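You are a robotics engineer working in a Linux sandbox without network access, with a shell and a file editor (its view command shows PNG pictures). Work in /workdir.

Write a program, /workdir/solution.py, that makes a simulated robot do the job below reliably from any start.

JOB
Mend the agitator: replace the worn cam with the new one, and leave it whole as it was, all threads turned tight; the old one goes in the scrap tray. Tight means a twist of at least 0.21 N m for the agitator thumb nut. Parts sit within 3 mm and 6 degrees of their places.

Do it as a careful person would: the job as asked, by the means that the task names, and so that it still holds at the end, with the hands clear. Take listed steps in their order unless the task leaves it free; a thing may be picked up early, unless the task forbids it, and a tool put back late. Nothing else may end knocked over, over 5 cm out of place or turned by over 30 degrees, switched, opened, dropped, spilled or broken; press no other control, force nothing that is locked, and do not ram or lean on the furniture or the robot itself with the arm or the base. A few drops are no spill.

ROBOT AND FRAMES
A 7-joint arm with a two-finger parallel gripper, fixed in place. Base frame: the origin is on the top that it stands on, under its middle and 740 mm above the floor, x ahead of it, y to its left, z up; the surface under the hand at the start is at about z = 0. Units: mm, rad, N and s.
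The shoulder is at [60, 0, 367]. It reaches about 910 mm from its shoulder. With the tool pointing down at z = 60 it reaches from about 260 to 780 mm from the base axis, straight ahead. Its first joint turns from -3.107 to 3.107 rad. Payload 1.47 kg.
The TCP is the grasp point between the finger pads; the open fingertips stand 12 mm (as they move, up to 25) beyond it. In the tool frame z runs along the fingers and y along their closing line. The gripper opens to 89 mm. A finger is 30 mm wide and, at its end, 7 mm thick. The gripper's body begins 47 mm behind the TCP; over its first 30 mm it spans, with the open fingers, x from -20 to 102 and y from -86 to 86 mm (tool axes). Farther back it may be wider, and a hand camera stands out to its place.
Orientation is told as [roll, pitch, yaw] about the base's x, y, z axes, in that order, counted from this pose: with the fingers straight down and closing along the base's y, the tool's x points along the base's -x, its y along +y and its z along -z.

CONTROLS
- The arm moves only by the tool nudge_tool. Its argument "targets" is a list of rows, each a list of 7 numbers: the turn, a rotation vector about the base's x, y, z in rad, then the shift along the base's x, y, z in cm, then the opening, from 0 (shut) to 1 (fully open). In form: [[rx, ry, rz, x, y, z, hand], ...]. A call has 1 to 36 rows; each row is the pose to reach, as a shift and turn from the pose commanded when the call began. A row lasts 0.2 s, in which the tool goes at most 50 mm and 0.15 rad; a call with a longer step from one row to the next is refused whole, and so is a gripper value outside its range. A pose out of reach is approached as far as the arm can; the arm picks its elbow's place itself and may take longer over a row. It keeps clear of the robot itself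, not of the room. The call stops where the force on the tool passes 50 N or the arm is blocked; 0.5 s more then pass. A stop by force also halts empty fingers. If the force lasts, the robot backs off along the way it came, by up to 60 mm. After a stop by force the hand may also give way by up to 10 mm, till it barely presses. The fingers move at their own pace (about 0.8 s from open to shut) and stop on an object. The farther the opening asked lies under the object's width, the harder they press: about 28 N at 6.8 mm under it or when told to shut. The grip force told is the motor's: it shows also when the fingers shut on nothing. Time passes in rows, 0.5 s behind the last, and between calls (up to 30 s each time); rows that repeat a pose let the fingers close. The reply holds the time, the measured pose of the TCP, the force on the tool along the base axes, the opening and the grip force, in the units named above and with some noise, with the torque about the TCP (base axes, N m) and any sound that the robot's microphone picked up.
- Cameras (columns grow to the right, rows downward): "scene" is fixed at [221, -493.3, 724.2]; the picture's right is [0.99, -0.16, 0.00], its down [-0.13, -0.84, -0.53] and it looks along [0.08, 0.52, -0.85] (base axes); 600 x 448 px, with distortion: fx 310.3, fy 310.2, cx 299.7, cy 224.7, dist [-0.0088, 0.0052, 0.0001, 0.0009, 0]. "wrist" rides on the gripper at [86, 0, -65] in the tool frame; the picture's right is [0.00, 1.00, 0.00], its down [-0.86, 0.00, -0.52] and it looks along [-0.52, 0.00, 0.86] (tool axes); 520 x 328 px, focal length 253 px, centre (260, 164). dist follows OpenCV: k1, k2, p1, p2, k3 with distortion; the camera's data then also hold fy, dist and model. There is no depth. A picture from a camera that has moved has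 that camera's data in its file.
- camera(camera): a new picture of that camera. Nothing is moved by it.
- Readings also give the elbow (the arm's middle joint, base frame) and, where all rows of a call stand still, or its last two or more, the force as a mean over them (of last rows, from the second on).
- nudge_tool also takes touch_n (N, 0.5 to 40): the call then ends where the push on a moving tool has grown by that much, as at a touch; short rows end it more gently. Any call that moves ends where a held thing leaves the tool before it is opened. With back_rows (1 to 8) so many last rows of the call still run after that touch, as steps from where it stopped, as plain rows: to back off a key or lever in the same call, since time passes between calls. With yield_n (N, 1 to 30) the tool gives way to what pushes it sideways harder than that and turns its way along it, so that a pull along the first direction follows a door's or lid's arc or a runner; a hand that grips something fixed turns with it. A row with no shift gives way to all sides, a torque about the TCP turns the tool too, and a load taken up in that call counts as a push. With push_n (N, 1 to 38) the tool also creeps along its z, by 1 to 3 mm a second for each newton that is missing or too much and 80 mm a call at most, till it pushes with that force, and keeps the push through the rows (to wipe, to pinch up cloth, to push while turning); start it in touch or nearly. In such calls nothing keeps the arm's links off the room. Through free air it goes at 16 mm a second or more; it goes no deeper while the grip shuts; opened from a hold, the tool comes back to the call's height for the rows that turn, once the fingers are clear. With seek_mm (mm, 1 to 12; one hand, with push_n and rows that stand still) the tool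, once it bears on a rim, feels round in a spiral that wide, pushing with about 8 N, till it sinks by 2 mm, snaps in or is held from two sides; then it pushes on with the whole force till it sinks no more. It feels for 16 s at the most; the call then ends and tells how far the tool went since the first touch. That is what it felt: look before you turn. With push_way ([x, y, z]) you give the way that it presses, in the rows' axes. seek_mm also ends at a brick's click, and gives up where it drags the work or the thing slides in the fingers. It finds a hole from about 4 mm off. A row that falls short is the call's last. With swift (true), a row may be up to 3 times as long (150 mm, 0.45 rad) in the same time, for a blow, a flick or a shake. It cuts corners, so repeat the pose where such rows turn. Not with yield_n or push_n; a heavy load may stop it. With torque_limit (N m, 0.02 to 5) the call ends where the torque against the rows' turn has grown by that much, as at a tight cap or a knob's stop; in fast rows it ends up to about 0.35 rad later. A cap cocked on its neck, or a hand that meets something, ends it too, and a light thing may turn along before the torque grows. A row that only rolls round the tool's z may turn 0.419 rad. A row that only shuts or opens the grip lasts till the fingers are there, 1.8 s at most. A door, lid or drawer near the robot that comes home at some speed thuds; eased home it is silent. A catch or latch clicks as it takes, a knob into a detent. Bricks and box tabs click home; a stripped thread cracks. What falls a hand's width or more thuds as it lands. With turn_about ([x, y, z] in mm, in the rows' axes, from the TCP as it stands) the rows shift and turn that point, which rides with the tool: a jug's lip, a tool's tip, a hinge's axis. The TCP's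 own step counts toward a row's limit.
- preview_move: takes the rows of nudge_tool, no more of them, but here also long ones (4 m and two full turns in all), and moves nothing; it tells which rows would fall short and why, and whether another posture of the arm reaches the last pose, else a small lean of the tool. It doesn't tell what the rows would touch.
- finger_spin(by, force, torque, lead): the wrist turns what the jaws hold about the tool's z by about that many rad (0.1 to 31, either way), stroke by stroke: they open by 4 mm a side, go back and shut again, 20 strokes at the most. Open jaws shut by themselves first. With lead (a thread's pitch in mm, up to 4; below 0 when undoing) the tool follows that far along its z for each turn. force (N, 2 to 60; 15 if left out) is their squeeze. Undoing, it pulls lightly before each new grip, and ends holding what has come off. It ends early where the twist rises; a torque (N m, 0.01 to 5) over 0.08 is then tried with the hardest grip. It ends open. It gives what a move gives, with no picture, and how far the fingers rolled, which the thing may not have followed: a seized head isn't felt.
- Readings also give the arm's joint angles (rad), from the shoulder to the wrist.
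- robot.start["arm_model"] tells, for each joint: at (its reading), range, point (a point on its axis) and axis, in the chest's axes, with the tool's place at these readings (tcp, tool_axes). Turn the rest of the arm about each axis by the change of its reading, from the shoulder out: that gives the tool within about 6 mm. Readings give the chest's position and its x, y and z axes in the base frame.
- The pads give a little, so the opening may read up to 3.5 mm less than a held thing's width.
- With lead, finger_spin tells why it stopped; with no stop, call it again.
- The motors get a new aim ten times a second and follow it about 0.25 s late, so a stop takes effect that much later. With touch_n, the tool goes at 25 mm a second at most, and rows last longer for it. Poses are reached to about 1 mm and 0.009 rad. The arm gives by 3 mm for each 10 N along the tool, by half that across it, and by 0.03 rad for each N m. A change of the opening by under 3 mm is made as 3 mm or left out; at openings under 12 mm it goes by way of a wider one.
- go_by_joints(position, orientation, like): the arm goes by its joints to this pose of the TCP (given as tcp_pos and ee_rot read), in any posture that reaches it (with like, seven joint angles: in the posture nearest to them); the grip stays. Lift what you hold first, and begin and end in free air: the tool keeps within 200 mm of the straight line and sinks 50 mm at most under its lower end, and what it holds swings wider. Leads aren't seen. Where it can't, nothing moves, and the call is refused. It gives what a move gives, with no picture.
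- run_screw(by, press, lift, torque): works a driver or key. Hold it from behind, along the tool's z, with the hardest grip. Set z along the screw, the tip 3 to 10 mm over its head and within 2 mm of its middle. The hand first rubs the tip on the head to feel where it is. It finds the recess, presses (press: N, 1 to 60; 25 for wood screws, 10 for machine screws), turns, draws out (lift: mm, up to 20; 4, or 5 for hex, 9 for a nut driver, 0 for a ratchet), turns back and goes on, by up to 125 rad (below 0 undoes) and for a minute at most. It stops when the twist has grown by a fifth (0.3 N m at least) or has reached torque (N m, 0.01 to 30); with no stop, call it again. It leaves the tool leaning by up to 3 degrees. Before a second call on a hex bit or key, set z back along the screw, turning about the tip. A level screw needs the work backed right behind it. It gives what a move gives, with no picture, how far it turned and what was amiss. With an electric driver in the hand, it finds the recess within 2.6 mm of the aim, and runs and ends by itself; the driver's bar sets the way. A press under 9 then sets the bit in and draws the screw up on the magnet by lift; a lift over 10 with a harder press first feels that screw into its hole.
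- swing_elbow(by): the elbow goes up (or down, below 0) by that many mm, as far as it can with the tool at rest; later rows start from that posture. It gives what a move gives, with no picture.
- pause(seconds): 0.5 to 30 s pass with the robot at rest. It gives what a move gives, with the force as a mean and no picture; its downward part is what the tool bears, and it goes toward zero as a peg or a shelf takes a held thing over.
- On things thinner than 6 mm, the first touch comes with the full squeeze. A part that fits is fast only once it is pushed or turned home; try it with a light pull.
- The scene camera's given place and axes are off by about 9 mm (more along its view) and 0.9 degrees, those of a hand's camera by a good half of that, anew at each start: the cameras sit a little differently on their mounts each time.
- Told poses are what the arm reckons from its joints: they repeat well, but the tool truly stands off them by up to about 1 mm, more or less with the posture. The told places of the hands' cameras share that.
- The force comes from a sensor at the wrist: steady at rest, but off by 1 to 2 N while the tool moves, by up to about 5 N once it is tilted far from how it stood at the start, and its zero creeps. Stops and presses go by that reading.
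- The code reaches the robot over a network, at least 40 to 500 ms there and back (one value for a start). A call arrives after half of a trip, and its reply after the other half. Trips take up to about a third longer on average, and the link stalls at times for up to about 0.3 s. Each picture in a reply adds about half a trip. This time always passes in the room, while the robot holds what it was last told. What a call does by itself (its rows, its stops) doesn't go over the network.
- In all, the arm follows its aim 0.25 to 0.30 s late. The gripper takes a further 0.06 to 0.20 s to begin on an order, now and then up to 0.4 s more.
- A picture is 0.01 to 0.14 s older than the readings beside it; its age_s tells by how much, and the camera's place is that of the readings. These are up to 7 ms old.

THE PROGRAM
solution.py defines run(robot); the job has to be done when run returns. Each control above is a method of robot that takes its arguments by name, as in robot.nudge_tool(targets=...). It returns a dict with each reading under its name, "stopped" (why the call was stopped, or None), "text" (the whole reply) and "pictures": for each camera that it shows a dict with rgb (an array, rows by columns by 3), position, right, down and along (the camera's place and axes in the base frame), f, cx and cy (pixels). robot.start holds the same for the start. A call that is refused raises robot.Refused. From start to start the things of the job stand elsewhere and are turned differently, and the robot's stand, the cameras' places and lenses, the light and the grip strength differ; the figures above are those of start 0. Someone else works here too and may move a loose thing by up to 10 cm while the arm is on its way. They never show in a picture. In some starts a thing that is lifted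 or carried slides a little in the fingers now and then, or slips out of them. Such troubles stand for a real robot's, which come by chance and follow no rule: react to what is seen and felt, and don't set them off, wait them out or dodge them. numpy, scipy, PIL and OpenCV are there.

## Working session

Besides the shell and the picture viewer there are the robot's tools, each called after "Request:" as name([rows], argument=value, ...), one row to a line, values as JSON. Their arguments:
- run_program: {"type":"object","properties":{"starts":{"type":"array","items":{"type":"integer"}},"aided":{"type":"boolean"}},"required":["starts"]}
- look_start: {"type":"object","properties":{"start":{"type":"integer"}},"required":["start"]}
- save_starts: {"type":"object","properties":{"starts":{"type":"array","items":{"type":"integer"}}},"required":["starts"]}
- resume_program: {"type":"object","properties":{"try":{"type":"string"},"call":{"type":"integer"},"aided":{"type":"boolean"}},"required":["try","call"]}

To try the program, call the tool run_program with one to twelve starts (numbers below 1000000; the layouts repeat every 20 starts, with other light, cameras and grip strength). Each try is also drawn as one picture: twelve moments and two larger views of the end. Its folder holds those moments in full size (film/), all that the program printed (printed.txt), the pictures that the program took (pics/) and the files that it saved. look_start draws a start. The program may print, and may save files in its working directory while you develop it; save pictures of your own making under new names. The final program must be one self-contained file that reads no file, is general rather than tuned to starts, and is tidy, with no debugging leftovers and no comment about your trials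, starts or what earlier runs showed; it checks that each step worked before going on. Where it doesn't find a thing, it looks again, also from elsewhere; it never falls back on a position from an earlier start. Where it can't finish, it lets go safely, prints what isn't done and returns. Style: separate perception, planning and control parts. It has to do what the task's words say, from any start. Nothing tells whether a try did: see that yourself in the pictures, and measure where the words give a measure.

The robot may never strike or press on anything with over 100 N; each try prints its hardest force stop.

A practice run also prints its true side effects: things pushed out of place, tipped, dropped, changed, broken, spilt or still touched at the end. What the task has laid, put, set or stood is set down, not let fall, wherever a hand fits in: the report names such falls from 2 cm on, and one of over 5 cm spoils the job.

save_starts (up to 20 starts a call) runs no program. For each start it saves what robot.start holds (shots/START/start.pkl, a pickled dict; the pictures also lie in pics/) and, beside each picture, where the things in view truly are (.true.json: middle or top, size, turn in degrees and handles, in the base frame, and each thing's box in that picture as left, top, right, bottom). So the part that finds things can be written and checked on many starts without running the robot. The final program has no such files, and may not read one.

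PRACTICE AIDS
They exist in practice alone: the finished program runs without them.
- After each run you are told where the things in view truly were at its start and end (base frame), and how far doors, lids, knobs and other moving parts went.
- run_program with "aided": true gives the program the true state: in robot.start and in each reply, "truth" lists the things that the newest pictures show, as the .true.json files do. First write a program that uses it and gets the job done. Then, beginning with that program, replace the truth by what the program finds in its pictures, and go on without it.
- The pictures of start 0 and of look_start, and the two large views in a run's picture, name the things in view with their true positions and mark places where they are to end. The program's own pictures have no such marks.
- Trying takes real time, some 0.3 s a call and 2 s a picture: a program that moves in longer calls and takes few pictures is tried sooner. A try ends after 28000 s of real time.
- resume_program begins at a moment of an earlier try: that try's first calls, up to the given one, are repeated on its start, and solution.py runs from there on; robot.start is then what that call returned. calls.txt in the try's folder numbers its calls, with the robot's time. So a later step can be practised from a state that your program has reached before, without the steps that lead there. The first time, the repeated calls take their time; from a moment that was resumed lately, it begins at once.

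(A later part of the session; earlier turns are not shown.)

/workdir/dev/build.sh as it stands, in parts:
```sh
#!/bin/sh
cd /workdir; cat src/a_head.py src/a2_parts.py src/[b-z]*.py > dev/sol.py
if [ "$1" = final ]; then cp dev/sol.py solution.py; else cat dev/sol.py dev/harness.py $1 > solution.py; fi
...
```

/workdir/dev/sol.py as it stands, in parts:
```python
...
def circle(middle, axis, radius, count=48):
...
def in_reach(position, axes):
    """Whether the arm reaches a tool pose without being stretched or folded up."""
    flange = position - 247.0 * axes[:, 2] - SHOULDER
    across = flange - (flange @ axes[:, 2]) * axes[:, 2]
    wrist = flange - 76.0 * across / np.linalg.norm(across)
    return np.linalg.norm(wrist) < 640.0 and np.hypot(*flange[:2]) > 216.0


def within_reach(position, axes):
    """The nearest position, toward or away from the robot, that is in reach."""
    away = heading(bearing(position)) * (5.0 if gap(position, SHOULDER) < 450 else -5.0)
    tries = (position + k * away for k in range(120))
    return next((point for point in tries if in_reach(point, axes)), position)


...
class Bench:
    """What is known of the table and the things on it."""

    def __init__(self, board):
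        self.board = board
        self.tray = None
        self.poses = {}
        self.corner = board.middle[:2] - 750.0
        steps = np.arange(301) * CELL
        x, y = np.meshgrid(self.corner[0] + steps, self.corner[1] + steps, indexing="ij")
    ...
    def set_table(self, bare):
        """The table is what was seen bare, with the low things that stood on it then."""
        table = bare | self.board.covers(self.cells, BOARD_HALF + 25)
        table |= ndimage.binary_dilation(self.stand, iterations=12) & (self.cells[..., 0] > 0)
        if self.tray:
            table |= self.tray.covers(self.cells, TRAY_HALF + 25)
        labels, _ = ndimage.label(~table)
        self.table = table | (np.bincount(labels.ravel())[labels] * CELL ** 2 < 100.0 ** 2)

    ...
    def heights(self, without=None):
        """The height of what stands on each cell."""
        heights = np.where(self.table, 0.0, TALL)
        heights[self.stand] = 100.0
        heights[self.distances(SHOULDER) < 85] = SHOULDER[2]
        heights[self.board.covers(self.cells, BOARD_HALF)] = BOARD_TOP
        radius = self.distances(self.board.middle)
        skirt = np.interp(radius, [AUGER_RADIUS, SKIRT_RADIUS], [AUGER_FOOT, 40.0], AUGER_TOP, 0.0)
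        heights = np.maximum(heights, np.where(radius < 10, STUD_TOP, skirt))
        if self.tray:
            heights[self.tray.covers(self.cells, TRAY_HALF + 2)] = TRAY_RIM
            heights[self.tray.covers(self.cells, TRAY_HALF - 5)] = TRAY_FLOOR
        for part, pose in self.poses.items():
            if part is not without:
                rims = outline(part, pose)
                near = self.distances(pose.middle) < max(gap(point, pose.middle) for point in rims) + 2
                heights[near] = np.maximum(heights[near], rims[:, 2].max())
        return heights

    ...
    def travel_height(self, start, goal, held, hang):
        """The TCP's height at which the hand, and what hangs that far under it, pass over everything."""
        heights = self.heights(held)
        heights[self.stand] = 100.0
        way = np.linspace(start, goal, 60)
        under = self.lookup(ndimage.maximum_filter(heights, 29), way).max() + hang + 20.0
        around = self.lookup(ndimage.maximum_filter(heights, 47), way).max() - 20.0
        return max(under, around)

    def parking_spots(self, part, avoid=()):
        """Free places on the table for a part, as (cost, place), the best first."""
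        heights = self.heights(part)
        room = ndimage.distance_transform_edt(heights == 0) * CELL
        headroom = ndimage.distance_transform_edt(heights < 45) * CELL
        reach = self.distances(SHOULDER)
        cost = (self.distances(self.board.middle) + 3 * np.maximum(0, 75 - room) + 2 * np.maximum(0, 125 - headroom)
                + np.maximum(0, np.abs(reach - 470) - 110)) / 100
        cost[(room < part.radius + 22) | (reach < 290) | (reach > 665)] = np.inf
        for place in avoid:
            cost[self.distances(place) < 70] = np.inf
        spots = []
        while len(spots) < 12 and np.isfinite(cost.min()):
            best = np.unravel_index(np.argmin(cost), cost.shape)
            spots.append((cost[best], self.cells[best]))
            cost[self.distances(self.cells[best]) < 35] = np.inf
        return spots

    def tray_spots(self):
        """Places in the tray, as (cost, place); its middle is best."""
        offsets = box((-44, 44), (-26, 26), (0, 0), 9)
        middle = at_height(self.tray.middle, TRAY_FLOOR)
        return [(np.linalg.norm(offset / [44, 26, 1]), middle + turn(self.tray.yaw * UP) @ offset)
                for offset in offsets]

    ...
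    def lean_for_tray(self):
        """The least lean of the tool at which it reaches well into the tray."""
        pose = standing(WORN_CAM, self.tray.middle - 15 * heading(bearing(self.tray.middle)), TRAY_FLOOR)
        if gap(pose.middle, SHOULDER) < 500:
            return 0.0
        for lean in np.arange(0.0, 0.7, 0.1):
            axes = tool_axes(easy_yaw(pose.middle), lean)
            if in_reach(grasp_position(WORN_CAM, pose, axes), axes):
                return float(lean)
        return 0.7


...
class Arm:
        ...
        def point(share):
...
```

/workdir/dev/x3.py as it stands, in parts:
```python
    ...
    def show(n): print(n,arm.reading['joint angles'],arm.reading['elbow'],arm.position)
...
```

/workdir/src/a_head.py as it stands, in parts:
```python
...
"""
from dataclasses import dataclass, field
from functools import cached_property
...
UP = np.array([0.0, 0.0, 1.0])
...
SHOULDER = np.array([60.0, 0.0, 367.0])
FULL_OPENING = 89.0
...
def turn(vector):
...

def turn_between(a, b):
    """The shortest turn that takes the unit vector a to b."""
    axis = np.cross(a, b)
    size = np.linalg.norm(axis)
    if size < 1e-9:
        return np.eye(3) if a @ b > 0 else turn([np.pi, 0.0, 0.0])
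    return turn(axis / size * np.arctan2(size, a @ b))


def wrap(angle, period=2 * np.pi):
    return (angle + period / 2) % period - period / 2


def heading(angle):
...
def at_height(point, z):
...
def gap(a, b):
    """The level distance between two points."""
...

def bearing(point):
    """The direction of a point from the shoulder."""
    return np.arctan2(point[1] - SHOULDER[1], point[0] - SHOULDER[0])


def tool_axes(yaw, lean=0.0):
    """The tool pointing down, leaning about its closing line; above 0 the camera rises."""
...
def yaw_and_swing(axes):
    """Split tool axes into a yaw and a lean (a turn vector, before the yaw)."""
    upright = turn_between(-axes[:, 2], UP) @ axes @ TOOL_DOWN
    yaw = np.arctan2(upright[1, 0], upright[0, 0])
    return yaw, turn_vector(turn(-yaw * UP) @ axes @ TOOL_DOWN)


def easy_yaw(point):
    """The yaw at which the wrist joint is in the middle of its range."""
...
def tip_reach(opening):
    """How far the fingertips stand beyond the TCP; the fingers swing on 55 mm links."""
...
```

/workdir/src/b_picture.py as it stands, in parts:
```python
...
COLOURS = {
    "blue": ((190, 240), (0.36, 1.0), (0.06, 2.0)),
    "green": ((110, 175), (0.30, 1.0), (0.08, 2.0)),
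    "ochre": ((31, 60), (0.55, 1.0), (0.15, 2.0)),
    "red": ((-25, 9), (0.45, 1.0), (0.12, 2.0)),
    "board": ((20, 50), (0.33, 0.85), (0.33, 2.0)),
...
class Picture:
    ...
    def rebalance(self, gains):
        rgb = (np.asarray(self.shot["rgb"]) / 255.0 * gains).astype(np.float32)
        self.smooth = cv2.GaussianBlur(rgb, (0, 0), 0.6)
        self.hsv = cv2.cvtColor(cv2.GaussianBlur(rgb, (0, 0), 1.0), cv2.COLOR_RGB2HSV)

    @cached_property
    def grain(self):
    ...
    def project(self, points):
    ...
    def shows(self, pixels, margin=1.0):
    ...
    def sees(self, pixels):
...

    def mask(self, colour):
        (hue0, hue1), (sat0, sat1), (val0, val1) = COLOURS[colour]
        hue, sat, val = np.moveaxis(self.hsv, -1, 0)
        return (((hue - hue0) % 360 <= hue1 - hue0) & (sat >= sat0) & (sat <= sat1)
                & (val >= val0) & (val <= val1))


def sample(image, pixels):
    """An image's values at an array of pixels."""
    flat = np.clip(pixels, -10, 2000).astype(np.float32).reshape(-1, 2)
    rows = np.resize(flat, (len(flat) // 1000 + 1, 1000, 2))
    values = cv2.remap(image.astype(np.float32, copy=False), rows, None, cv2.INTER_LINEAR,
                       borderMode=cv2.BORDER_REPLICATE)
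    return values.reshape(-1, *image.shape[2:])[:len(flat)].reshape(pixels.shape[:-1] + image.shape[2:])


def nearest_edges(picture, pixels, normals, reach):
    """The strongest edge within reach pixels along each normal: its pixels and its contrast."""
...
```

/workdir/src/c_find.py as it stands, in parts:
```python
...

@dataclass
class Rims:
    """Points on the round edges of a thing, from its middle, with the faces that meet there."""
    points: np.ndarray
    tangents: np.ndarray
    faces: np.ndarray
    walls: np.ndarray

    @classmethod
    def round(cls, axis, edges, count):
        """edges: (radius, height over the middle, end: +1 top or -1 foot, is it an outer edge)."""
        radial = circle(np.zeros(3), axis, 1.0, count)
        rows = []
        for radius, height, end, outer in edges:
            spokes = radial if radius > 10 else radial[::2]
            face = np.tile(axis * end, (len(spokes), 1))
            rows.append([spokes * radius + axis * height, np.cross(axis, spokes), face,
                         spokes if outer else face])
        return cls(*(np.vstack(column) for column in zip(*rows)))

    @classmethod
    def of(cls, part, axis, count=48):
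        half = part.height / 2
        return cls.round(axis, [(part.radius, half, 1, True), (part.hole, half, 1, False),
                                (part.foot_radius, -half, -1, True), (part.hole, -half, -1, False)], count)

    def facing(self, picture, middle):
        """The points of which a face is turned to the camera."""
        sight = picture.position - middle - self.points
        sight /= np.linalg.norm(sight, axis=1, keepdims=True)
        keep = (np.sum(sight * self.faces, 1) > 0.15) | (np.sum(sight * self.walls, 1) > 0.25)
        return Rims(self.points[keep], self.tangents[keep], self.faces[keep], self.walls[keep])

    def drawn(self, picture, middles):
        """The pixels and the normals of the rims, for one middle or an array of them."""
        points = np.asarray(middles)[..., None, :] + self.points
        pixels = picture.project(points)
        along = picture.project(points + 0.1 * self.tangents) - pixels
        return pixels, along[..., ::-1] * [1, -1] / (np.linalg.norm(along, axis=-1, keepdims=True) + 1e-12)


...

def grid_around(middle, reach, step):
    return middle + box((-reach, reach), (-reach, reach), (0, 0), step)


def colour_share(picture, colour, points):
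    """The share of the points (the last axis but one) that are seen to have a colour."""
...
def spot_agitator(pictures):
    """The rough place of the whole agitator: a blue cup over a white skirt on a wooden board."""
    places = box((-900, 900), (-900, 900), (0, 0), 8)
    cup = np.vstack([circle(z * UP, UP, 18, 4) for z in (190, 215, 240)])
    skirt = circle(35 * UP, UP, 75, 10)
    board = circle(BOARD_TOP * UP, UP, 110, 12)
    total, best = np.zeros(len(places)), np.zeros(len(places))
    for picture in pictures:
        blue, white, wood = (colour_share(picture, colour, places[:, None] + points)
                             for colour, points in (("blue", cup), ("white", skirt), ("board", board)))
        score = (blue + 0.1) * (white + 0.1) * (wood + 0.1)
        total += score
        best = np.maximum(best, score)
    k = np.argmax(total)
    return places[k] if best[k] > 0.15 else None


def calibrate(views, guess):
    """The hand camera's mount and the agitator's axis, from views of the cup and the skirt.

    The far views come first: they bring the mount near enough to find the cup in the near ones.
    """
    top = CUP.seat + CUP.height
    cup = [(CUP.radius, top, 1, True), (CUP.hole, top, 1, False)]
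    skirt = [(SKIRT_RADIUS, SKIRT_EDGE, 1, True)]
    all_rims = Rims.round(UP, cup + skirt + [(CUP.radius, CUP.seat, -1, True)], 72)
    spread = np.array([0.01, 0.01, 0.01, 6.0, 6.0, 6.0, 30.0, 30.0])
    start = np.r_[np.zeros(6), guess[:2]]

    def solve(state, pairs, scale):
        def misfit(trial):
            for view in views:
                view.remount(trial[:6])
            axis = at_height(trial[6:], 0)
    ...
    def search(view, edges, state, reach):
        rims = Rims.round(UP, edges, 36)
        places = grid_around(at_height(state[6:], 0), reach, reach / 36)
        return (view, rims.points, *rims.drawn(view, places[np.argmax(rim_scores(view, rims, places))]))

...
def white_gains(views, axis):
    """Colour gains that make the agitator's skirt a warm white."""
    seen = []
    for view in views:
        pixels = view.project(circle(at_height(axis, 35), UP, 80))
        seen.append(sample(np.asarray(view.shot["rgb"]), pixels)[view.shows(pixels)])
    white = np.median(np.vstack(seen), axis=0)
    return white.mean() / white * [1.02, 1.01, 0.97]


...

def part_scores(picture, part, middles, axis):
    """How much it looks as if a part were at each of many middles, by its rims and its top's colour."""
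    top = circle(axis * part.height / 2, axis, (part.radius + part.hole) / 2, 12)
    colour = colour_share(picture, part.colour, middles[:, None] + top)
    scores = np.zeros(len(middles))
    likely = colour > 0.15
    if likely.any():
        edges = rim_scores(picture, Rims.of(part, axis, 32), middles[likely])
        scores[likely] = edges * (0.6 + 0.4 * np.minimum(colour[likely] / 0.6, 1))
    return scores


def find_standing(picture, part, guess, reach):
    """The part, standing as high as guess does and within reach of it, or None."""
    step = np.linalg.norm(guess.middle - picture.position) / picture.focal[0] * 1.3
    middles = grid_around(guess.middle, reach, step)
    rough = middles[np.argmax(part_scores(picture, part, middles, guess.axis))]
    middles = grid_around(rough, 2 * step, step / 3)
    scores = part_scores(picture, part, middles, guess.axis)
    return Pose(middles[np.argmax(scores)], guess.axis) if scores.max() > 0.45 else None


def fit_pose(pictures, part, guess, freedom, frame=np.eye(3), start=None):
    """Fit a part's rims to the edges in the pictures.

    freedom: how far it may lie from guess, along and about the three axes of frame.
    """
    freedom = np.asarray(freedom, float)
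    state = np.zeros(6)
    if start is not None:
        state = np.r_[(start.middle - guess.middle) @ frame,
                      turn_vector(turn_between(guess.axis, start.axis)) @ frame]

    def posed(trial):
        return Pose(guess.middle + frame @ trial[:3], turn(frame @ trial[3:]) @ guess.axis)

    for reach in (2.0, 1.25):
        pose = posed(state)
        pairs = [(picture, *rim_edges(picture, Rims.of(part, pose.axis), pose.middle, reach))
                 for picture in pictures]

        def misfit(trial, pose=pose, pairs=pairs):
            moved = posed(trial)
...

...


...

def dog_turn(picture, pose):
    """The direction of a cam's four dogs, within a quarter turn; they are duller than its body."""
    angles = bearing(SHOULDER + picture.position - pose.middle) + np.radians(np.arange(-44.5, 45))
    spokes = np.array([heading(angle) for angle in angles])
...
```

View /tmp/v.png

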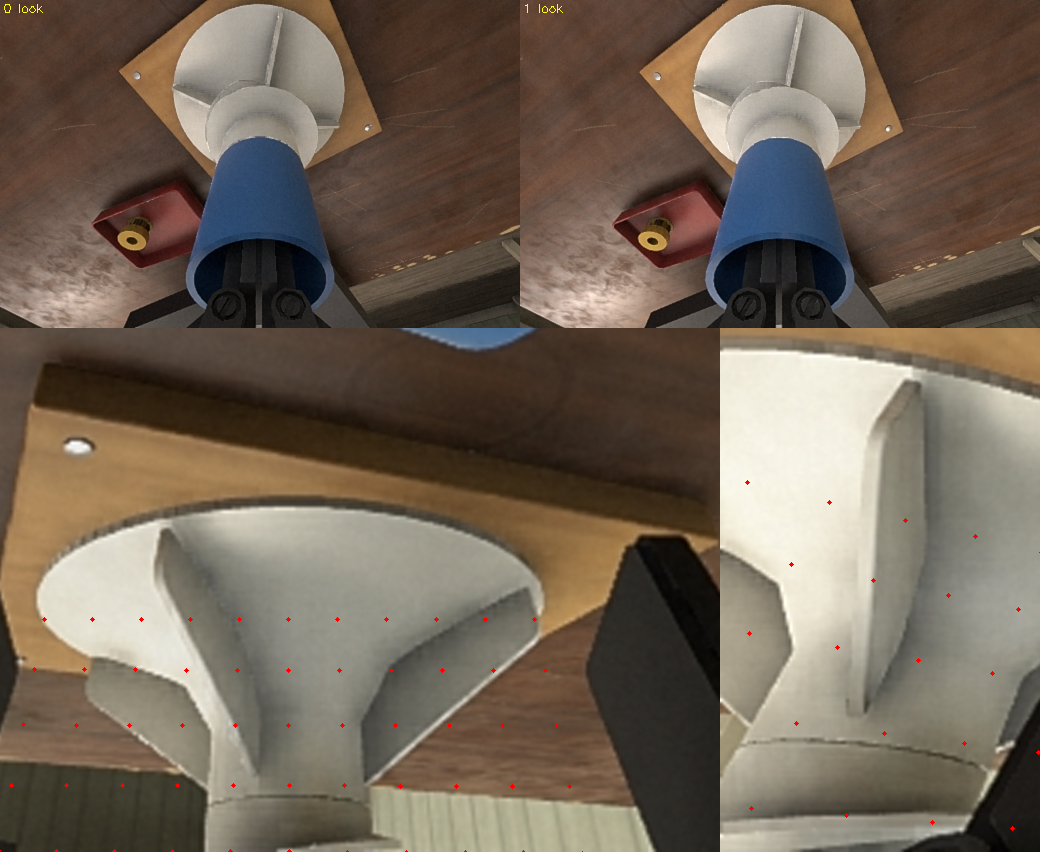

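```bash
cd /workdir && cp -r src src_v1 && python3 - <<'EOF'
p='src/a_head.py'; s=open(p).read()
old=s[s.index('def turn_between'):s.index('def wrap')]
new='''def unit(vectors):
    return vectors / np.maximum(np.linalg.norm(vectors, axis=-1, keepdims=True), 1e-12)


def turn_between(a, b):
    """The shortest turn that takes the unit vector a to b, or to each of an array of them."""
    normal = np.cross(a, b) + [1e-10, 0.0, 0.0]
    return turn(unit(normal) * np.arctan2(np.linalg.norm(normal, axis=-1), b @ a)[..., None])


'''
s=s.replace(old,new)
s=s.replace('''def bearing(point):
    """The direction of a point from the shoulder."""
    return np.arctan2(point[1] - SHOULDER[1], point[0] - SHOULDER[0])
''','''def direction(vector):
    return np.arctan2(vector[1], vector[0])


def bearing(point):
    """The direction of a point from the shoulder."""
    return direction(point - SHOULDER)
''')
s=s.replace("    yaw = np.arctan2(upright[1, 0], upright[0, 0])\n","    yaw = direction(upright[:, 0])\n")
open(p,'w').write(s)
EOF
cat > src/a2_parts.py <<'EOF'
# ======================================================================================
# The things of the job
# ======================================================================================

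@dataclass(frozen=True)
class Part:
    """A round part of the agitator."""
    name: str
    colour: str
    height: float
    radius: float        # of its top
    foot_radius: float
    hole: float          # radius of its bore
    band: float          # how far down from the top its wall has its colour
    width: float         # what the jaws read on it
    depth: float         # how far the fingertips go down its side
    seat: float          # height of its foot on the agitator

    @property
    def flat(self):
        """Whether it is a disc that is the same on both faces."""
        return self.height < self.radius


CUP = Part("softener cup", "blue", 76.0, 29.0, 29.0, 25.8, 76.0, 58.0, 33.0, 176.0)
NUT = Part("thumb nut", "steel", 14.0, 15.45, 15.45, 3.95, 0.0, 30.5, 12.0, 199.0)
SEAL = Part("seal", "black", 9.0, 18.2, 18.2, 4.1, 9.0, 35.5, 7.5, 190.0)
WORN_CAM = Part("worn cam", "ochre", 34.0, 21.4, 19.4, 8.25, 12.0, 42.0, 12.0, 156.0)
NEW_CAM = Part("new cam", "green", 34.0, 21.4, 19.4, 8.25, 12.0, 42.0, 12.0, 156.0)

BOARD_HALF, BOARD_TOP = 115.0, 16.0
SKIRT_RADIUS, SKIRT_EDGE = 100.0, 20.0
AUGER_RADIUS, AUGER_FOOT, AUGER_TOP = 48.0, 86.0, 176.0
STUD_TOP = 206.5
PITCH = 1.25
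CUP_DEPTH = 30.0              # from its rim to its floor; from its foot it is deeper
KNURL = np.pi / 5             # the grip on a knurled rim repeats after this turn
TRAY_HALF, TRAY_FLOOR, TRAY_RIM = np.array([80.0, 60.0]), 4.0, 30.0


@dataclass
class Pose:
    """Where a part is: its middle, and its axis from foot to top."""
    middle: np.ndarray
    axis: np.ndarray = field(default_factory=UP.copy)

    @property
    def tilt(self):
        return float(np.arccos(np.clip(self.axis[2], -1, 1)))

    @property
    def upright(self):
        return self.tilt < 0.1

    def into(self, position, axes):
        return Pose((self.middle - position) @ axes, self.axis @ axes)

    def out_of(self, position, axes):
        return Pose(position + axes @ self.middle, axes @ self.axis)


def standing(part, place, floor):
    return Pose(at_height(place, floor + part.height / 2))


@dataclass
class Plate:
    """Where the agitator's board or the tray stands."""
    middle: np.ndarray
    yaw: float

    def local(self, points):
        return (np.asarray(points)[..., :2] - self.middle[:2]) @ turn(self.yaw * UP)[:2, :2]

    def covers(self, points, half):
        return np.all(np.abs(self.local(points)) <= half, axis=-1)


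def ring(radius, z=0.0, count=48):
    """Points on a level circle about the z axis."""
    angles = np.arange(count) * 2 * np.pi / count
    return np.column_stack([radius * np.cos(angles), radius * np.sin(angles), np.full(count, z)])


def outline(part, pose):
    """Points on the rims of a part's top and foot."""
    rims = np.vstack([ring(part.radius, part.height / 2, 24), ring(part.foot_radius, -part.height / 2, 24)])
    return pose.middle + rims @ turn_between(UP, pose.axis).T


def lowest(part, pose):
    return outline(part, pose)[:, 2].min()


def box(xs, ys, zs, step):
    """Points that fill a box."""
    sides = [np.linspace(a, b, int(np.ceil(abs(b - a) / step)) + 1) for a, b in (xs, ys, zs)]
    return np.stack(np.meshgrid(*sides), -1).reshape(-1, 3)


def finger_boxes(opening):
    """The fingers and their knuckles, in the tool frame."""
    half = opening / 2
    return [shape for side in (-1, 1) for shape in (
        box((-15, 15), (side * half, side * (half + 11)), (-20, tip_reach(opening)), 8),
        box((-18, 18), (side * half, side * (half + 42)), (-75, -18), 12))]


EOF
python3 - <<'EOF'
p='/workdir/src/b_picture.py'; s=open(p).read()
s=s.replace('''        self.hsv = cv2.cvtColor(cv2.GaussianBlur(rgb, (0, 0), 1.0), cv2.COLOR_RGB2HSV)
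''','''        self.hsv = cv2.cvtColor(cv2.GaussianBlur(rgb, (0, 0), 1.0), cv2.COLOR_RGB2HSV)
        self.masks = {}
''')
old=s[s.index('    def mask(self'):s.index('def sample(')]
s=s.replace(old,'''    def mask(self, colour):
        """1 where the picture has a colour, else 0."""
        if colour not in self.masks:
            (hue0, hue1), (sat0, sat1), (val0, val1) = COLOURS[colour]
            hue, sat, val = np.moveaxis(self.hsv, -1, 0)
            self.masks[colour] = (((hue - hue0) % 360 <= hue1 - hue0) & (sat >= sat0) & (sat <= sat1)
                                  & (val >= val0) & (val <= val1)).astype(np.float32)
        return self.masks[colour]


''')
open(p,'w').write(s)

p='/workdir/src/c_find.py'; s=open(p).read()
old=s[s.index('@dataclass\nclass Rims'):s.index('def grid_around')]
s=s.replace(old,'''@dataclass
class Rims:
    """Points on the round edges of a thing, from its middle, with the faces that meet there."""
    points: np.ndarray
    tangents: np.ndarray
    faces: np.ndarray
    walls: np.ndarray

    @classmethod
    def round(cls, edges, count):
        """edges: (radius, height over the middle, end: +1 top or -1 foot, is it an outer edge)."""
        rows = []
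        for radius, height, end, outer in edges:
            spokes = ring(1.0, 0.0, count if radius > 10 else count // 2)
            face = np.tile(UP * end, (len(spokes), 1))
            rows.append([spokes * radius + UP * height, np.cross(UP, spokes), face, spokes if outer else face])
        return cls(*(np.vstack(column) for column in zip(*rows)))

    @classmethod
    def of(cls, part, axis, count=32):
        """The rims of a part, for one axis or an array of them."""
        half = part.height / 2
        rims = cls.round([(part.radius, half, 1, True), (part.hole, half, 1, False),
                          (part.foot_radius, -half, -1, True), (part.hole, -half, -1, False)], count)
        frames = np.swapaxes(turn_between(UP, axis), -1, -2)
        return cls(*(column @ frames for column in vars(rims).values()))

    def drawn(self, picture, middles):
        """The rims' pixels, their normals and which of them show, for one middle or an array of them."""
        points = np.asarray(middles)[..., None, :] + self.points
        sight = unit(picture.position - points)
        facing = (np.sum(sight * self.faces, -1) > 0.15) | (np.sum(sight * self.walls, -1) > 0.25)
        pixels = picture.project(points)
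        along = unit(picture.project(points + 0.1 * self.tangents) - pixels)
        return pixels, along[..., ::-1] * [1, -1], facing & picture.shows(pixels)


def rim_scores(picture, rims, middles):
    """How well the picture's edges run along the rims, from 0 to 1, for each of many middles."""
    pixels, normals, shown = rims.drawn(picture, middles)
    grain = sample(picture.grain, pixels)
    u, v = normals[..., 0], normals[..., 1]
    agreement = grain[..., 0] * (u * u - v * v) + grain[..., 1] * 2 * u * v
    return (agreement * shown).sum(axis=-1) / np.maximum(shown.sum(axis=-1), 0.25 * shown.shape[-1])


def rim_edges(picture, rims, middle, reach):
    """Pair the rim points with the edges near them: points, edge pixels, normals."""
    pixels, normals, shown = rims.drawn(picture, middle)
    edges, contrast = nearest_edges(picture, pixels, normals, reach)
    clear = shown & (contrast > 0.012)
    return rims.points[clear], edges[clear], normals[clear]


''')
s=s.replace("circle(z * UP, UP, 18, 4)","ring(18, z, 4)").replace("circle(35 * UP, UP, 75, 10)","ring(75, 35, 10)").replace("circle(BOARD_TOP * UP, UP, 110, 12)","ring(110, BOARD_TOP, 12)")
s=s.replace("Rims.round(UP, ","Rims.round(").replace("circle(at_height(axis, 35), UP, 80)","axis + ring(80, 35)")
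s=s.replace("*rims.drawn(view, places[np.argmax(rim_scores(view, rims, places))]))","*rims.drawn(view, places[np.argmax(rim_scores(view, rims, places))])[:2])")
s=s.replace("Rims.of(part, pose.axis), pose.middle, reach","Rims.of(part, pose.axis, 48), pose.middle, reach")
old=s[s.index('def part_scores'):s.index('def find_standing')]
s=s.replace(old,'''def standing_scores(picture, part, middles):
    """How much it looks as if a part stood at each of many middles, by its rims and its top's colour."""
    top = ring((part.radius + part.hole) / 2, part.height / 2, 12)
    colour = colour_share(picture, part.colour, middles[:, None] + top)
    scores = np.zeros(len(middles))
    likely = colour > 0.15
    if likely.any():
        edges = rim_scores(picture, Rims.of(part, UP), middles[likely])
        scores[likely] = edges * (0.6 + 0.4 * np.minimum(colour[likely] / 0.6, 1))
    return scores


''')
s=s.replace("part_scores(picture, part, middles, guess.axis)","standing_scores(picture, part, middles)").replace("Pose(middles[np.argmax(scores)], guess.axis) if","Pose(middles[np.argmax(scores)]) if")
old=s[s.index('def fit_pose'):s.index('def dog_turn')]
s=s.replace(old,'''def fit_pose(pictures, part, guess, level, height, swing):
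    """Fit a part's rims to the edges in the pictures; the last three tell how far guess may be off."""
    freedom = np.array([level, level, height, swing, swing, swing])
    state = np.zeros(6)

    def posed(trial):
        return Pose(guess.middle + trial[:3], turn(trial[3:]) @ guess.axis)

    def misfit(trial, pose, pairs):
        moved = posed(trial)
        frame = turn_between(pose.axis, moved.axis)
        errors = np.concatenate([np.sum((picture.project(moved.middle + points @ frame.T) - pixels) * normals, 1)
                                 for picture, points, pixels, normals in pairs])
        return np.r_[1.5 * errors / (1 + (errors / 0.3) ** 2) ** 0.25, trial / freedom]

    for reach in (2.0, 1.25):
        pose = posed(state)
        pairs = [(picture, *rim_edges(picture, Rims.of(part, pose.axis, 48), pose.middle, reach))
                 for picture in pictures]
        state = least_squares(misfit, state, x_scale=[1, 1, 1, 0.02, 0.02, 0.02], args=(pose, pairs)).x
    return posed(state)


def find_in_hand(picture, part, expected, closing_line):
    """A held part that may have slid or swung between the pads, or None if it is not seen there."""
    steps = box((-9, 9), (0, 0), (-12, 6), 0.5)
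    middles = expected.middle + np.outer(steps[:, 0], np.cross(closing_line, UP)) + np.outer(steps[:, 2], UP)
    doubt = np.abs(steps) @ [0.04, 0.0, 0.008]
    best = 0.3, None
    for swing in np.arange(-5, 6) / 10:
        axis = turn(closing_line * swing) @ expected.axis
        scores = rim_scores(picture, Rims.of(part, axis), middles) - doubt - 0.15 * np.sqrt(abs(swing))
        if scores.max() > best[0]:
            best = scores.max(), Pose(middles[np.argmax(scores)], axis)
    return best[1]


def likely_places(pictures, part, surface):
    """Where on a grid of surface points a patch of a part's colour and size lies, the clearest first."""
    points = surface + UP * min(part.height, part.radius) * 0.8
    size = part.radius / gap(surface[0, 0], surface[0, 1])
    total, count = np.zeros(surface.shape[:2]), np.full(surface.shape[:2], 0.5)
    for picture in pictures:
        pixels = picture.project(points)
        seen = picture.sees(pixels)
        mask = sample(picture.mask(part.colour), pixels)
        shade = np.log(sample(picture.smooth, pixels) + 0.03)
        (inner, inner_shade), (outer, outer_shade) = (
            [cv2.GaussianBlur(layer, (0, 0), spread * size) for layer in (mask, shade)] for spread in (0.45, 1.6))
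        contrast = np.minimum(np.linalg.norm(inner_shade - outer_shade, axis=-1), 0.6)
        total += seen * (inner - outer + 0.5 * inner * contrast)
        count += seen
    score = total / count
    peaks = (score == ndimage.maximum_filter(score, int(3 * size) | 1)) & (score > 0.12)
    return list(points[peaks][np.argsort(-score[peaks])])


def pose_scores(pictures, part, middles, axes):
    """For many poses of a part: the share of it that has its colour, and how well its rims show."""
    top = part.height / 2
    skin = [ring((part.radius + part.hole) / 2, top, 16)]
    if part.band:
        skin += [ring(part.radius - 1, top - part.band * share, 16) for share in (0.1, 0.5, 0.9)]
    points = middles[:, None] + np.vstack(skin) @ np.swapaxes(turn_between(UP, axes), 1, 2)
    rims = Rims.of(part, axes)
    return (np.mean([colour_share(picture, part.colour, points) for picture in pictures], axis=0),
            np.mean([rim_scores(picture, rims, middles) for picture in pictures], axis=0))


def find_anyhow(pictures, part, place):
    """A part that lies in any way near a place, or None: poses are tried, and the best are varied."""
    random = np.random.default_rng(0)
    poses = np.c_[place + random.uniform(-1, 1, (5000, 3)) * [25, 25, 18], random.normal(size=(5000, 3))]
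    for spread in (6.0, 4.0, 3.0, 2.0, 2.0, 1.5, 1.0, 0.7, 0.5, 0.3):
        poses[:, 3:] = unit(poses[:, 3:])
        best = poses[np.argsort(-sum(pose_scores(pictures, part, poses[:, :3], poses[:, 3:])))[:60]]
        varied = np.repeat(best, 20, axis=0) + random.normal(size=(1200, 6)) * spread * np.repeat([1, 0.07], 3)
        varied[::4, 3:] *= -1
        poses = np.vstack([best, varied])
    pose = fit_pose(pictures, part, Pose(best[0, :3], best[0, 3:]), 1.0, 1.0, 0.05)
    colour, rims = pose_scores(pictures, part, pose.middle[None], pose.axis[None])
    return pose if colour > 0.5 and rims > 0.4 else None


''')
s=s.replace("bearing(SHOULDER + picture.position - pose.middle)","direction(picture.position - pose.middle)")
open(p,'w').write(s)
EOF
cat > src/d_plan.py <<'EOF'
# ======================================================================================
# Planning
# ======================================================================================

CELL = 5.0
TALL = 270.0                  # taken for whatever is neither bare table nor a known thing
TOUCHING = 100.0              # the cost from which the hand may touch something
LEANS = np.arange(-6, 10) / 10
CAMERA_IN_TOOL = np.array([87.0, 0.0, -65.0])
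CLEAR_SIGHT = unit(np.array([-0.33, 0.0, 1.0]))   # a ray of the hand camera that passes the fingers
HAND_BODY = np.vstack([box((-45, 45), (-55, 55), (-250, -77), 25),
                       box((-22, 60), (-55, 55), (-77, -47), 25),
                       box((-80, -45), (-25, 25), (-140, -85), 20),
                       box((60, 104), (-22, 22), (-95, -47), 12)])


@dataclass
class Plan:
    """A pose of the tool, with the opening that the fingers need there."""
    cost: float
    position: np.ndarray
    axes: np.ndarray
    opening: float


def in_reach(position, axes):
    """Whether the arm reaches a tool pose without being stretched or folded up."""
    flange = position - 247.0 * axes[:, 2] - SHOULDER
    wrist = flange - 76.0 * unit(flange - (flange @ axes[:, 2]) * axes[:, 2])
    return np.linalg.norm(wrist) < 640.0 and min(np.hypot(*flange[:2]), gap(position, SHOULDER) + 50) > 216.0


def within_reach(position, axes):
    """The nearest position, toward or away from the robot, that is in reach."""
    away = heading(bearing(position)) * (5.0 if gap(position, SHOULDER) < 450 else -5.0)
    tries = (position + k * away for k in range(120))
    return next((point for point in tries if in_reach(point, axes)), position)


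def yaws_at(place, phase=None, period=KNURL, play=2.2):
    """The yaws in step with phase that turn the wrist by play at most from its middle, the easiest first."""
    easy = easy_yaw(place)
    first = 0.0 if phase is None else wrap(phase - easy, period)
    rolls = [first + k * period for k in range(-12, 13) if abs(first + k * period) <= play]
    return [easy + roll for roll in sorted(rolls or [first], key=abs)]


def by_its_ends(pose, axes):
    return abs(pose.axis @ axes[:, 1]) > 0.9


def grip_width(part, pose, axes):
    return part.height if by_its_ends(pose, axes) else part.width


def grasp_position(part, pose, axes):
    """The TCP at which the pads hold a part near its top and the fingertips keep off what it rests on."""
    pad = min(part.depth / 2, 8.0)
    middle = pose.middle
    if pose.tilt < 2.0 and not by_its_ends(pose, axes):
        middle = middle + (part.height / 2 - part.depth + pad) * pose.axis
    floor = max(lowest(part, pose), AUGER_TOP if middle[2] > AUGER_TOP else 0.0) + 1.5
    corner = middle[2] - 15.0 * abs(axes[2, 0]) - pad * abs(axes[2, 2])
    return middle + UP * max(0.0, floor - corner) - axes[:, 2] * (tip_reach(grip_width(part, pose, axes)) - pad)


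def gripped(pose, position, axes):
    """A part's pose in the tool frame once the jaws have centred and squared it."""
    grip = pose.into(position, axes)
    kept = np.array([0.0, 1.0, 0.0] if by_its_ends(pose, axes) else [1.0, 0.0, 1.0])
    return Pose(grip.middle * [1, 0, 1], unit(grip.axis * kept))


def upright_lean(grip):
    """The lean of the tool at which a held part stands upright."""
    return np.arctan2(grip.axis[0], -grip.axis[2])


def resting_tilt(part, tilt):
    """The tilt into which a part settles when it is let go: on its foot, its side or its top."""
    topple = np.arctan2(part.foot_radius, part.height / 2)
    return 0.0 if tilt < topple else np.pi if tilt > np.pi - topple else np.pi / 2


def release_cost(part, grip, lean):
    """How bad it is to let a part go at a lean of the tool: on its foot is best, then on its side."""
    tilt = np.arccos(np.clip(grip.axis[0] * np.sin(lean) - grip.axis[2] * np.cos(lean), -1, 1))
    rest = resting_tilt(part, tilt)
    unsure = resting_tilt(part, tilt - 0.25) != resting_tilt(part, tilt + 0.25)
    wrong = 0.0 if part.flat and rest == np.pi else rest * (0.5 if part is WORN_CAM else 14.0)
    return wrong + 12.0 * abs(tilt - rest) + 30.0 * unsure + abs(lean)


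class Bench:
    """What is known of the table and the things on it."""

    def __init__(self, board):
        self.board = board
        self.tray = None
        self.poses = {}
        self.corner = board.middle[:2] - 750.0
        steps = np.arange(301) * CELL
        x, y = np.meshgrid(self.corner[0] + steps, self.corner[1] + steps, indexing="ij")
        self.cells = np.stack([x, y, np.zeros_like(x)], -1)
        self.stand = (np.abs(x) < 140) & (y > -133) & (y < 219)
        self.table = np.ones(x.shape, bool)

    def set_table(self, bare):
        """The table is what was seen bare, with the low things that stood on it then."""
        table = bare | self.board.covers(self.cells, BOARD_HALF + 25)
        table |= ndimage.binary_dilation(self.stand, iterations=12) & (self.cells[..., 0] > 0)
        if self.tray:
            table |= self.tray.covers(self.cells, TRAY_HALF + 25)
        labels, _ = ndimage.label(~table)
        self.table = table | (np.bincount(labels.ravel())[labels] * CELL ** 2 < 100.0 ** 2)

    def distances(self, place):
        return np.linalg.norm(self.cells[..., :2] - place[:2], axis=-1)

    def lookup(self, grid, points):
        index = np.clip(np.round((points[..., :2] - self.corner) / CELL).astype(int), 0, len(grid) - 1)
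        return grid[index[..., 0], index[..., 1]]

    def on_shaft(self, part):
        middle = self.poses[part].middle
        return gap(middle, self.board.middle) < AUGER_RADIUS + part.radius and middle[2] > AUGER_FOOT

    def in_tray(self, part):
        pose = self.poses[part]
        return self.tray.covers(outline(part, pose), TRAY_HALF + 2).all() and lowest(part, pose) < TRAY_FLOOR + 6

    def ground(self):
        """The height of what a loose part would lie on, for each cell."""
        radius = self.distances(self.board.middle)
        on_fin = np.abs(np.diff(np.abs(self.board.local(self.cells))))[..., 0] < CELL
        heights = np.where(self.board.covers(self.cells, BOARD_HALF), BOARD_TOP, 100.0 * self.stand)
        skirt = np.interp(radius, [AUGER_RADIUS, SKIRT_RADIUS], [36.0, SKIRT_EDGE], AUGER_TOP, 0.0)
        fins = np.interp(radius, [AUGER_RADIUS, SKIRT_RADIUS], [68.0, 34.0], 0.0, 0.0) * on_fin
        heights = np.maximum.reduce([heights, skirt, fins])
        if self.tray:
            heights[self.tray.covers(self.cells, TRAY_HALF + 2)] = TRAY_RIM
            heights[self.tray.covers(self.cells, TRAY_HALF - 4)] = TRAY_FLOOR
        return heights

    def heights(self, without=None, unknown=TALL):
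        """The height of what stands on each cell."""
        heights = np.where(self.table | self.stand, self.ground(), unknown)
        heights[self.distances(SHOULDER) < 85] = SHOULDER[2]
        for part, pose in self.poses.items():
            if part is not without:
                rims = outline(part, pose)
                near = self.distances(pose.middle) < max(gap(point, pose.middle) for point in rims) + 2
                heights[near] = np.maximum(heights[near], rims[:, 2].max())
        return heights

    def surface(self):
        return self.cells + self.heights(unknown=0.0)[..., None] * UP

    def crowding(self, without):
        """A function that tells how near the hand comes to things in a plan; 0 is roomy."""
        heights = self.heights(without)
        grown = [(ndimage.maximum_filter(heights, cells), weight)
                 for cells, weight in ((1, TOUCHING), (3, TOUCHING), (7, 3.0), (13, 1.0))]
        hands = {}

        def cost(plan):
            if plan.opening not in hands:
                hands[plan.opening] = np.vstack(finger_boxes(plan.opening) + [HAND_BODY])
            points = plan.position + hands[plan.opening] @ plan.axes.T
            depths = [(np.maximum(self.lookup(grid, points) - points[:, 2], 0), weight) for grid, weight in grown]
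            return sum(weight * (1 + np.sqrt(depth.mean())) for depth, weight in depths if depth.any())
        return cost

    def ranked(self, plans, without):
        """The plans that are in reach, from above too, with their crowding added; the best first."""
        crowding = self.crowding(without)
        plans = [replace(plan, cost=plan.cost + crowding(plan)) for plan in plans
                 if in_reach(plan.position, plan.axes) and in_reach(plan.position + 50 * UP, plan.axes)]
        return sorted(plans, key=lambda plan: plan.cost)

    def hover(self, plan, without, least):
        """The TCP straight over a plan's, by least or more, at which the hand is clear of everything."""
        crowding = self.crowding(without)
        tries = [replace(plan, position=plan.position + rise * UP) for rise in np.arange(least, 320.0, 10.0)]
        tries = [higher for higher in tries if in_reach(higher.position, plan.axes)] or tries[:1]
        return next((higher for higher in tries if crowding(higher) < TOUCHING), tries[-1]).position

    def travel_height(self, start, goal, held, hang):
        """The TCP's height at which the hand, and what hangs that far under it, pass over everything."""
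        heights = self.heights(held)
        heights[self.stand] = 100.0
        heights = np.maximum(heights, STUD_TOP * (self.distances(self.board.middle) < 10))
        way = np.linspace(start, goal, 60)
        under = self.lookup(ndimage.maximum_filter(heights, 29), way).max() + hang + 20.0
        around = self.lookup(ndimage.maximum_filter(heights, 53), way).max() + hang - 55.0
        return max(under, around)

    def parking_spots(self, part, avoid=()):
        """Free places on the table for a part, as (cost, place), the best first."""
        heights = self.heights(part)
        room = ndimage.distance_transform_edt(heights == 0) * CELL
        headroom = ndimage.distance_transform_edt(heights < 70) * CELL
        reach = self.distances(SHOULDER)
        cost = (self.distances(self.board.middle) + 3 * np.maximum(0, 75 - room) + 2 * np.maximum(0, 150 - headroom)
                + np.maximum(0, np.abs(reach - 470) - 110)) / 100
        cost[(room < part.radius + 22) | (reach < 290) | (reach > 665)] = np.inf
        for place in avoid:
            cost[self.distances(place) < 70] = np.inf
        spots = []
        while len(spots) < 12 and np.isfinite(cost.min()):
            best = np.unravel_index(np.argmin(cost), cost.shape)
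            spots.append((cost[best], self.cells[best]))
            cost[self.distances(self.cells[best]) < 45] = np.inf
        return spots

    def tray_spots(self):
        """Places in the tray, as (cost, place); its middle is best."""
        middle = at_height(self.tray.middle, TRAY_FLOOR)
        return [(np.linalg.norm(offset / [44, 26, 1]), middle + turn(self.tray.yaw * UP) @ offset)
                for offset in box((-44, 44), (-26, 26), (0, 0), 15)]

    def lookouts(self, first):
        """Places from over which the table is searched, beginning with one of them."""
        around = [place for place in self.board.middle + ring(380.0, 0.0, 7) if self.lookup(self.table, place)]
        return [at_height(first, 0)] + sorted([self.board.middle] + around, key=lambda place: gap(place, first))

    def plan_views(self, place, distance, yaw, lean, held):
        """Plans to see a place from about a distance, at about a yaw and a lean."""
        plans = []
        for other_yaw in yaws_at(place, yaw, KNURL / 2, 2.7):
            for other_lean in lean + np.array([0.0, -0.3, 0.3, 0.6, 0.9]):
                axes = tool_axes(other_yaw, np.clip(other_lean, LEANS[0], LEANS[-1]))
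                for farther in (0.0, 50.0, 110.0, 190.0):
                    cost = abs(wrap(other_yaw - yaw)) + 3 * abs(other_lean - lean) + farther / 70
                    position = place - axes @ (CAMERA_IN_TOOL + (distance + farther) * CLEAR_SIGHT)
                    plans.append(Plan(cost, position, axes, FULL_OPENING))
        return self.ranked(plans, held)

    def plan_puts(self, part, grip, width, spots):
        """Plans to set a held part down on one of the spots, as nearly on its foot as may be."""
        leans = np.r_[LEANS, np.clip(upright_lean(grip), LEANS[0], LEANS[-1])]
        leans = sorted(leans, key=lambda lean: release_cost(part, grip, lean))[:6] + [0.0]
        plans = []
        for cost, place in spots:
            for yaw in yaws_at(place, period=KNURL / 2, play=2.0):
                for lean in leans:
                    axes = tool_axes(yaw, lean)
                    hanging = grip.out_of(np.zeros(3), axes)
                    effort = cost + release_cost(part, grip, lean) + 0.3 * abs(yaw - easy_yaw(place))
                    position = place - at_height(hanging.middle, lowest(part, hanging))
                    plans.append(Plan(effort, position + 4 * UP, axes, min(width + 12, FULL_OPENING)))
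        return [plan for plan in self.ranked(plans, part) if plan.cost < TOUCHING]

    def plan_grasps(self, part, phase=None, least_lean=LEANS[0]):
        """Plans to take a part: with the tool upright if it stands, else so that it can be stood up."""
        pose = self.poses[part]
        if abs(pose.axis[2]) > 0.99:
            yaws = yaws_at(pose.middle, phase)
        else:
            yaws = yaws_at(pose.middle, direction(pose.axis), KNURL / 2, 2.7)
        plans = []
        for yaw in yaws:
            for lean in LEANS[LEANS >= least_lean]:
                axes = tool_axes(yaw, lean)
                position = grasp_position(part, pose, axes)
                grip = gripped(pose, position, axes)
                askew = np.arccos(min(grip.axis @ (pose.axis @ axes), 1.0))
                if askew > 0.45:
                    continue
                cost = (min(release_cost(part, grip, later) for later in LEANS[1:-1]) + 20 * askew + 2 * abs(lean)
                        + 8 * (pose.upright and lean != 0) + 0.3 * abs(yaw - easy_yaw(pose.middle)))
                plans += [Plan(cost - spare / 10, position, axes, min(grip_width(part, pose, axes) + spare, FULL_OPENING))
                          for spare in (26.0, 10.0)]
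        return self.ranked(plans, part)

    def lean_for_tray(self):
        """The least lean of the tool at which it reaches well into the tray."""
        pose = standing(WORN_CAM, self.tray.middle - 15 * heading(bearing(self.tray.middle)), TRAY_FLOOR)
        for lean in LEANS[LEANS >= 0]:
            axes = tool_axes(easy_yaw(pose.middle), lean)
            if gap(pose.middle, SHOULDER) < 500 or in_reach(grasp_position(WORN_CAM, pose, axes) + 55 * UP, axes):
                break
        return lean


EOF
sed -i 's/^from dataclasses import dataclass, field$/from dataclasses import dataclass, field, replace/' src/a_head.py
```

```text
(no output)
```

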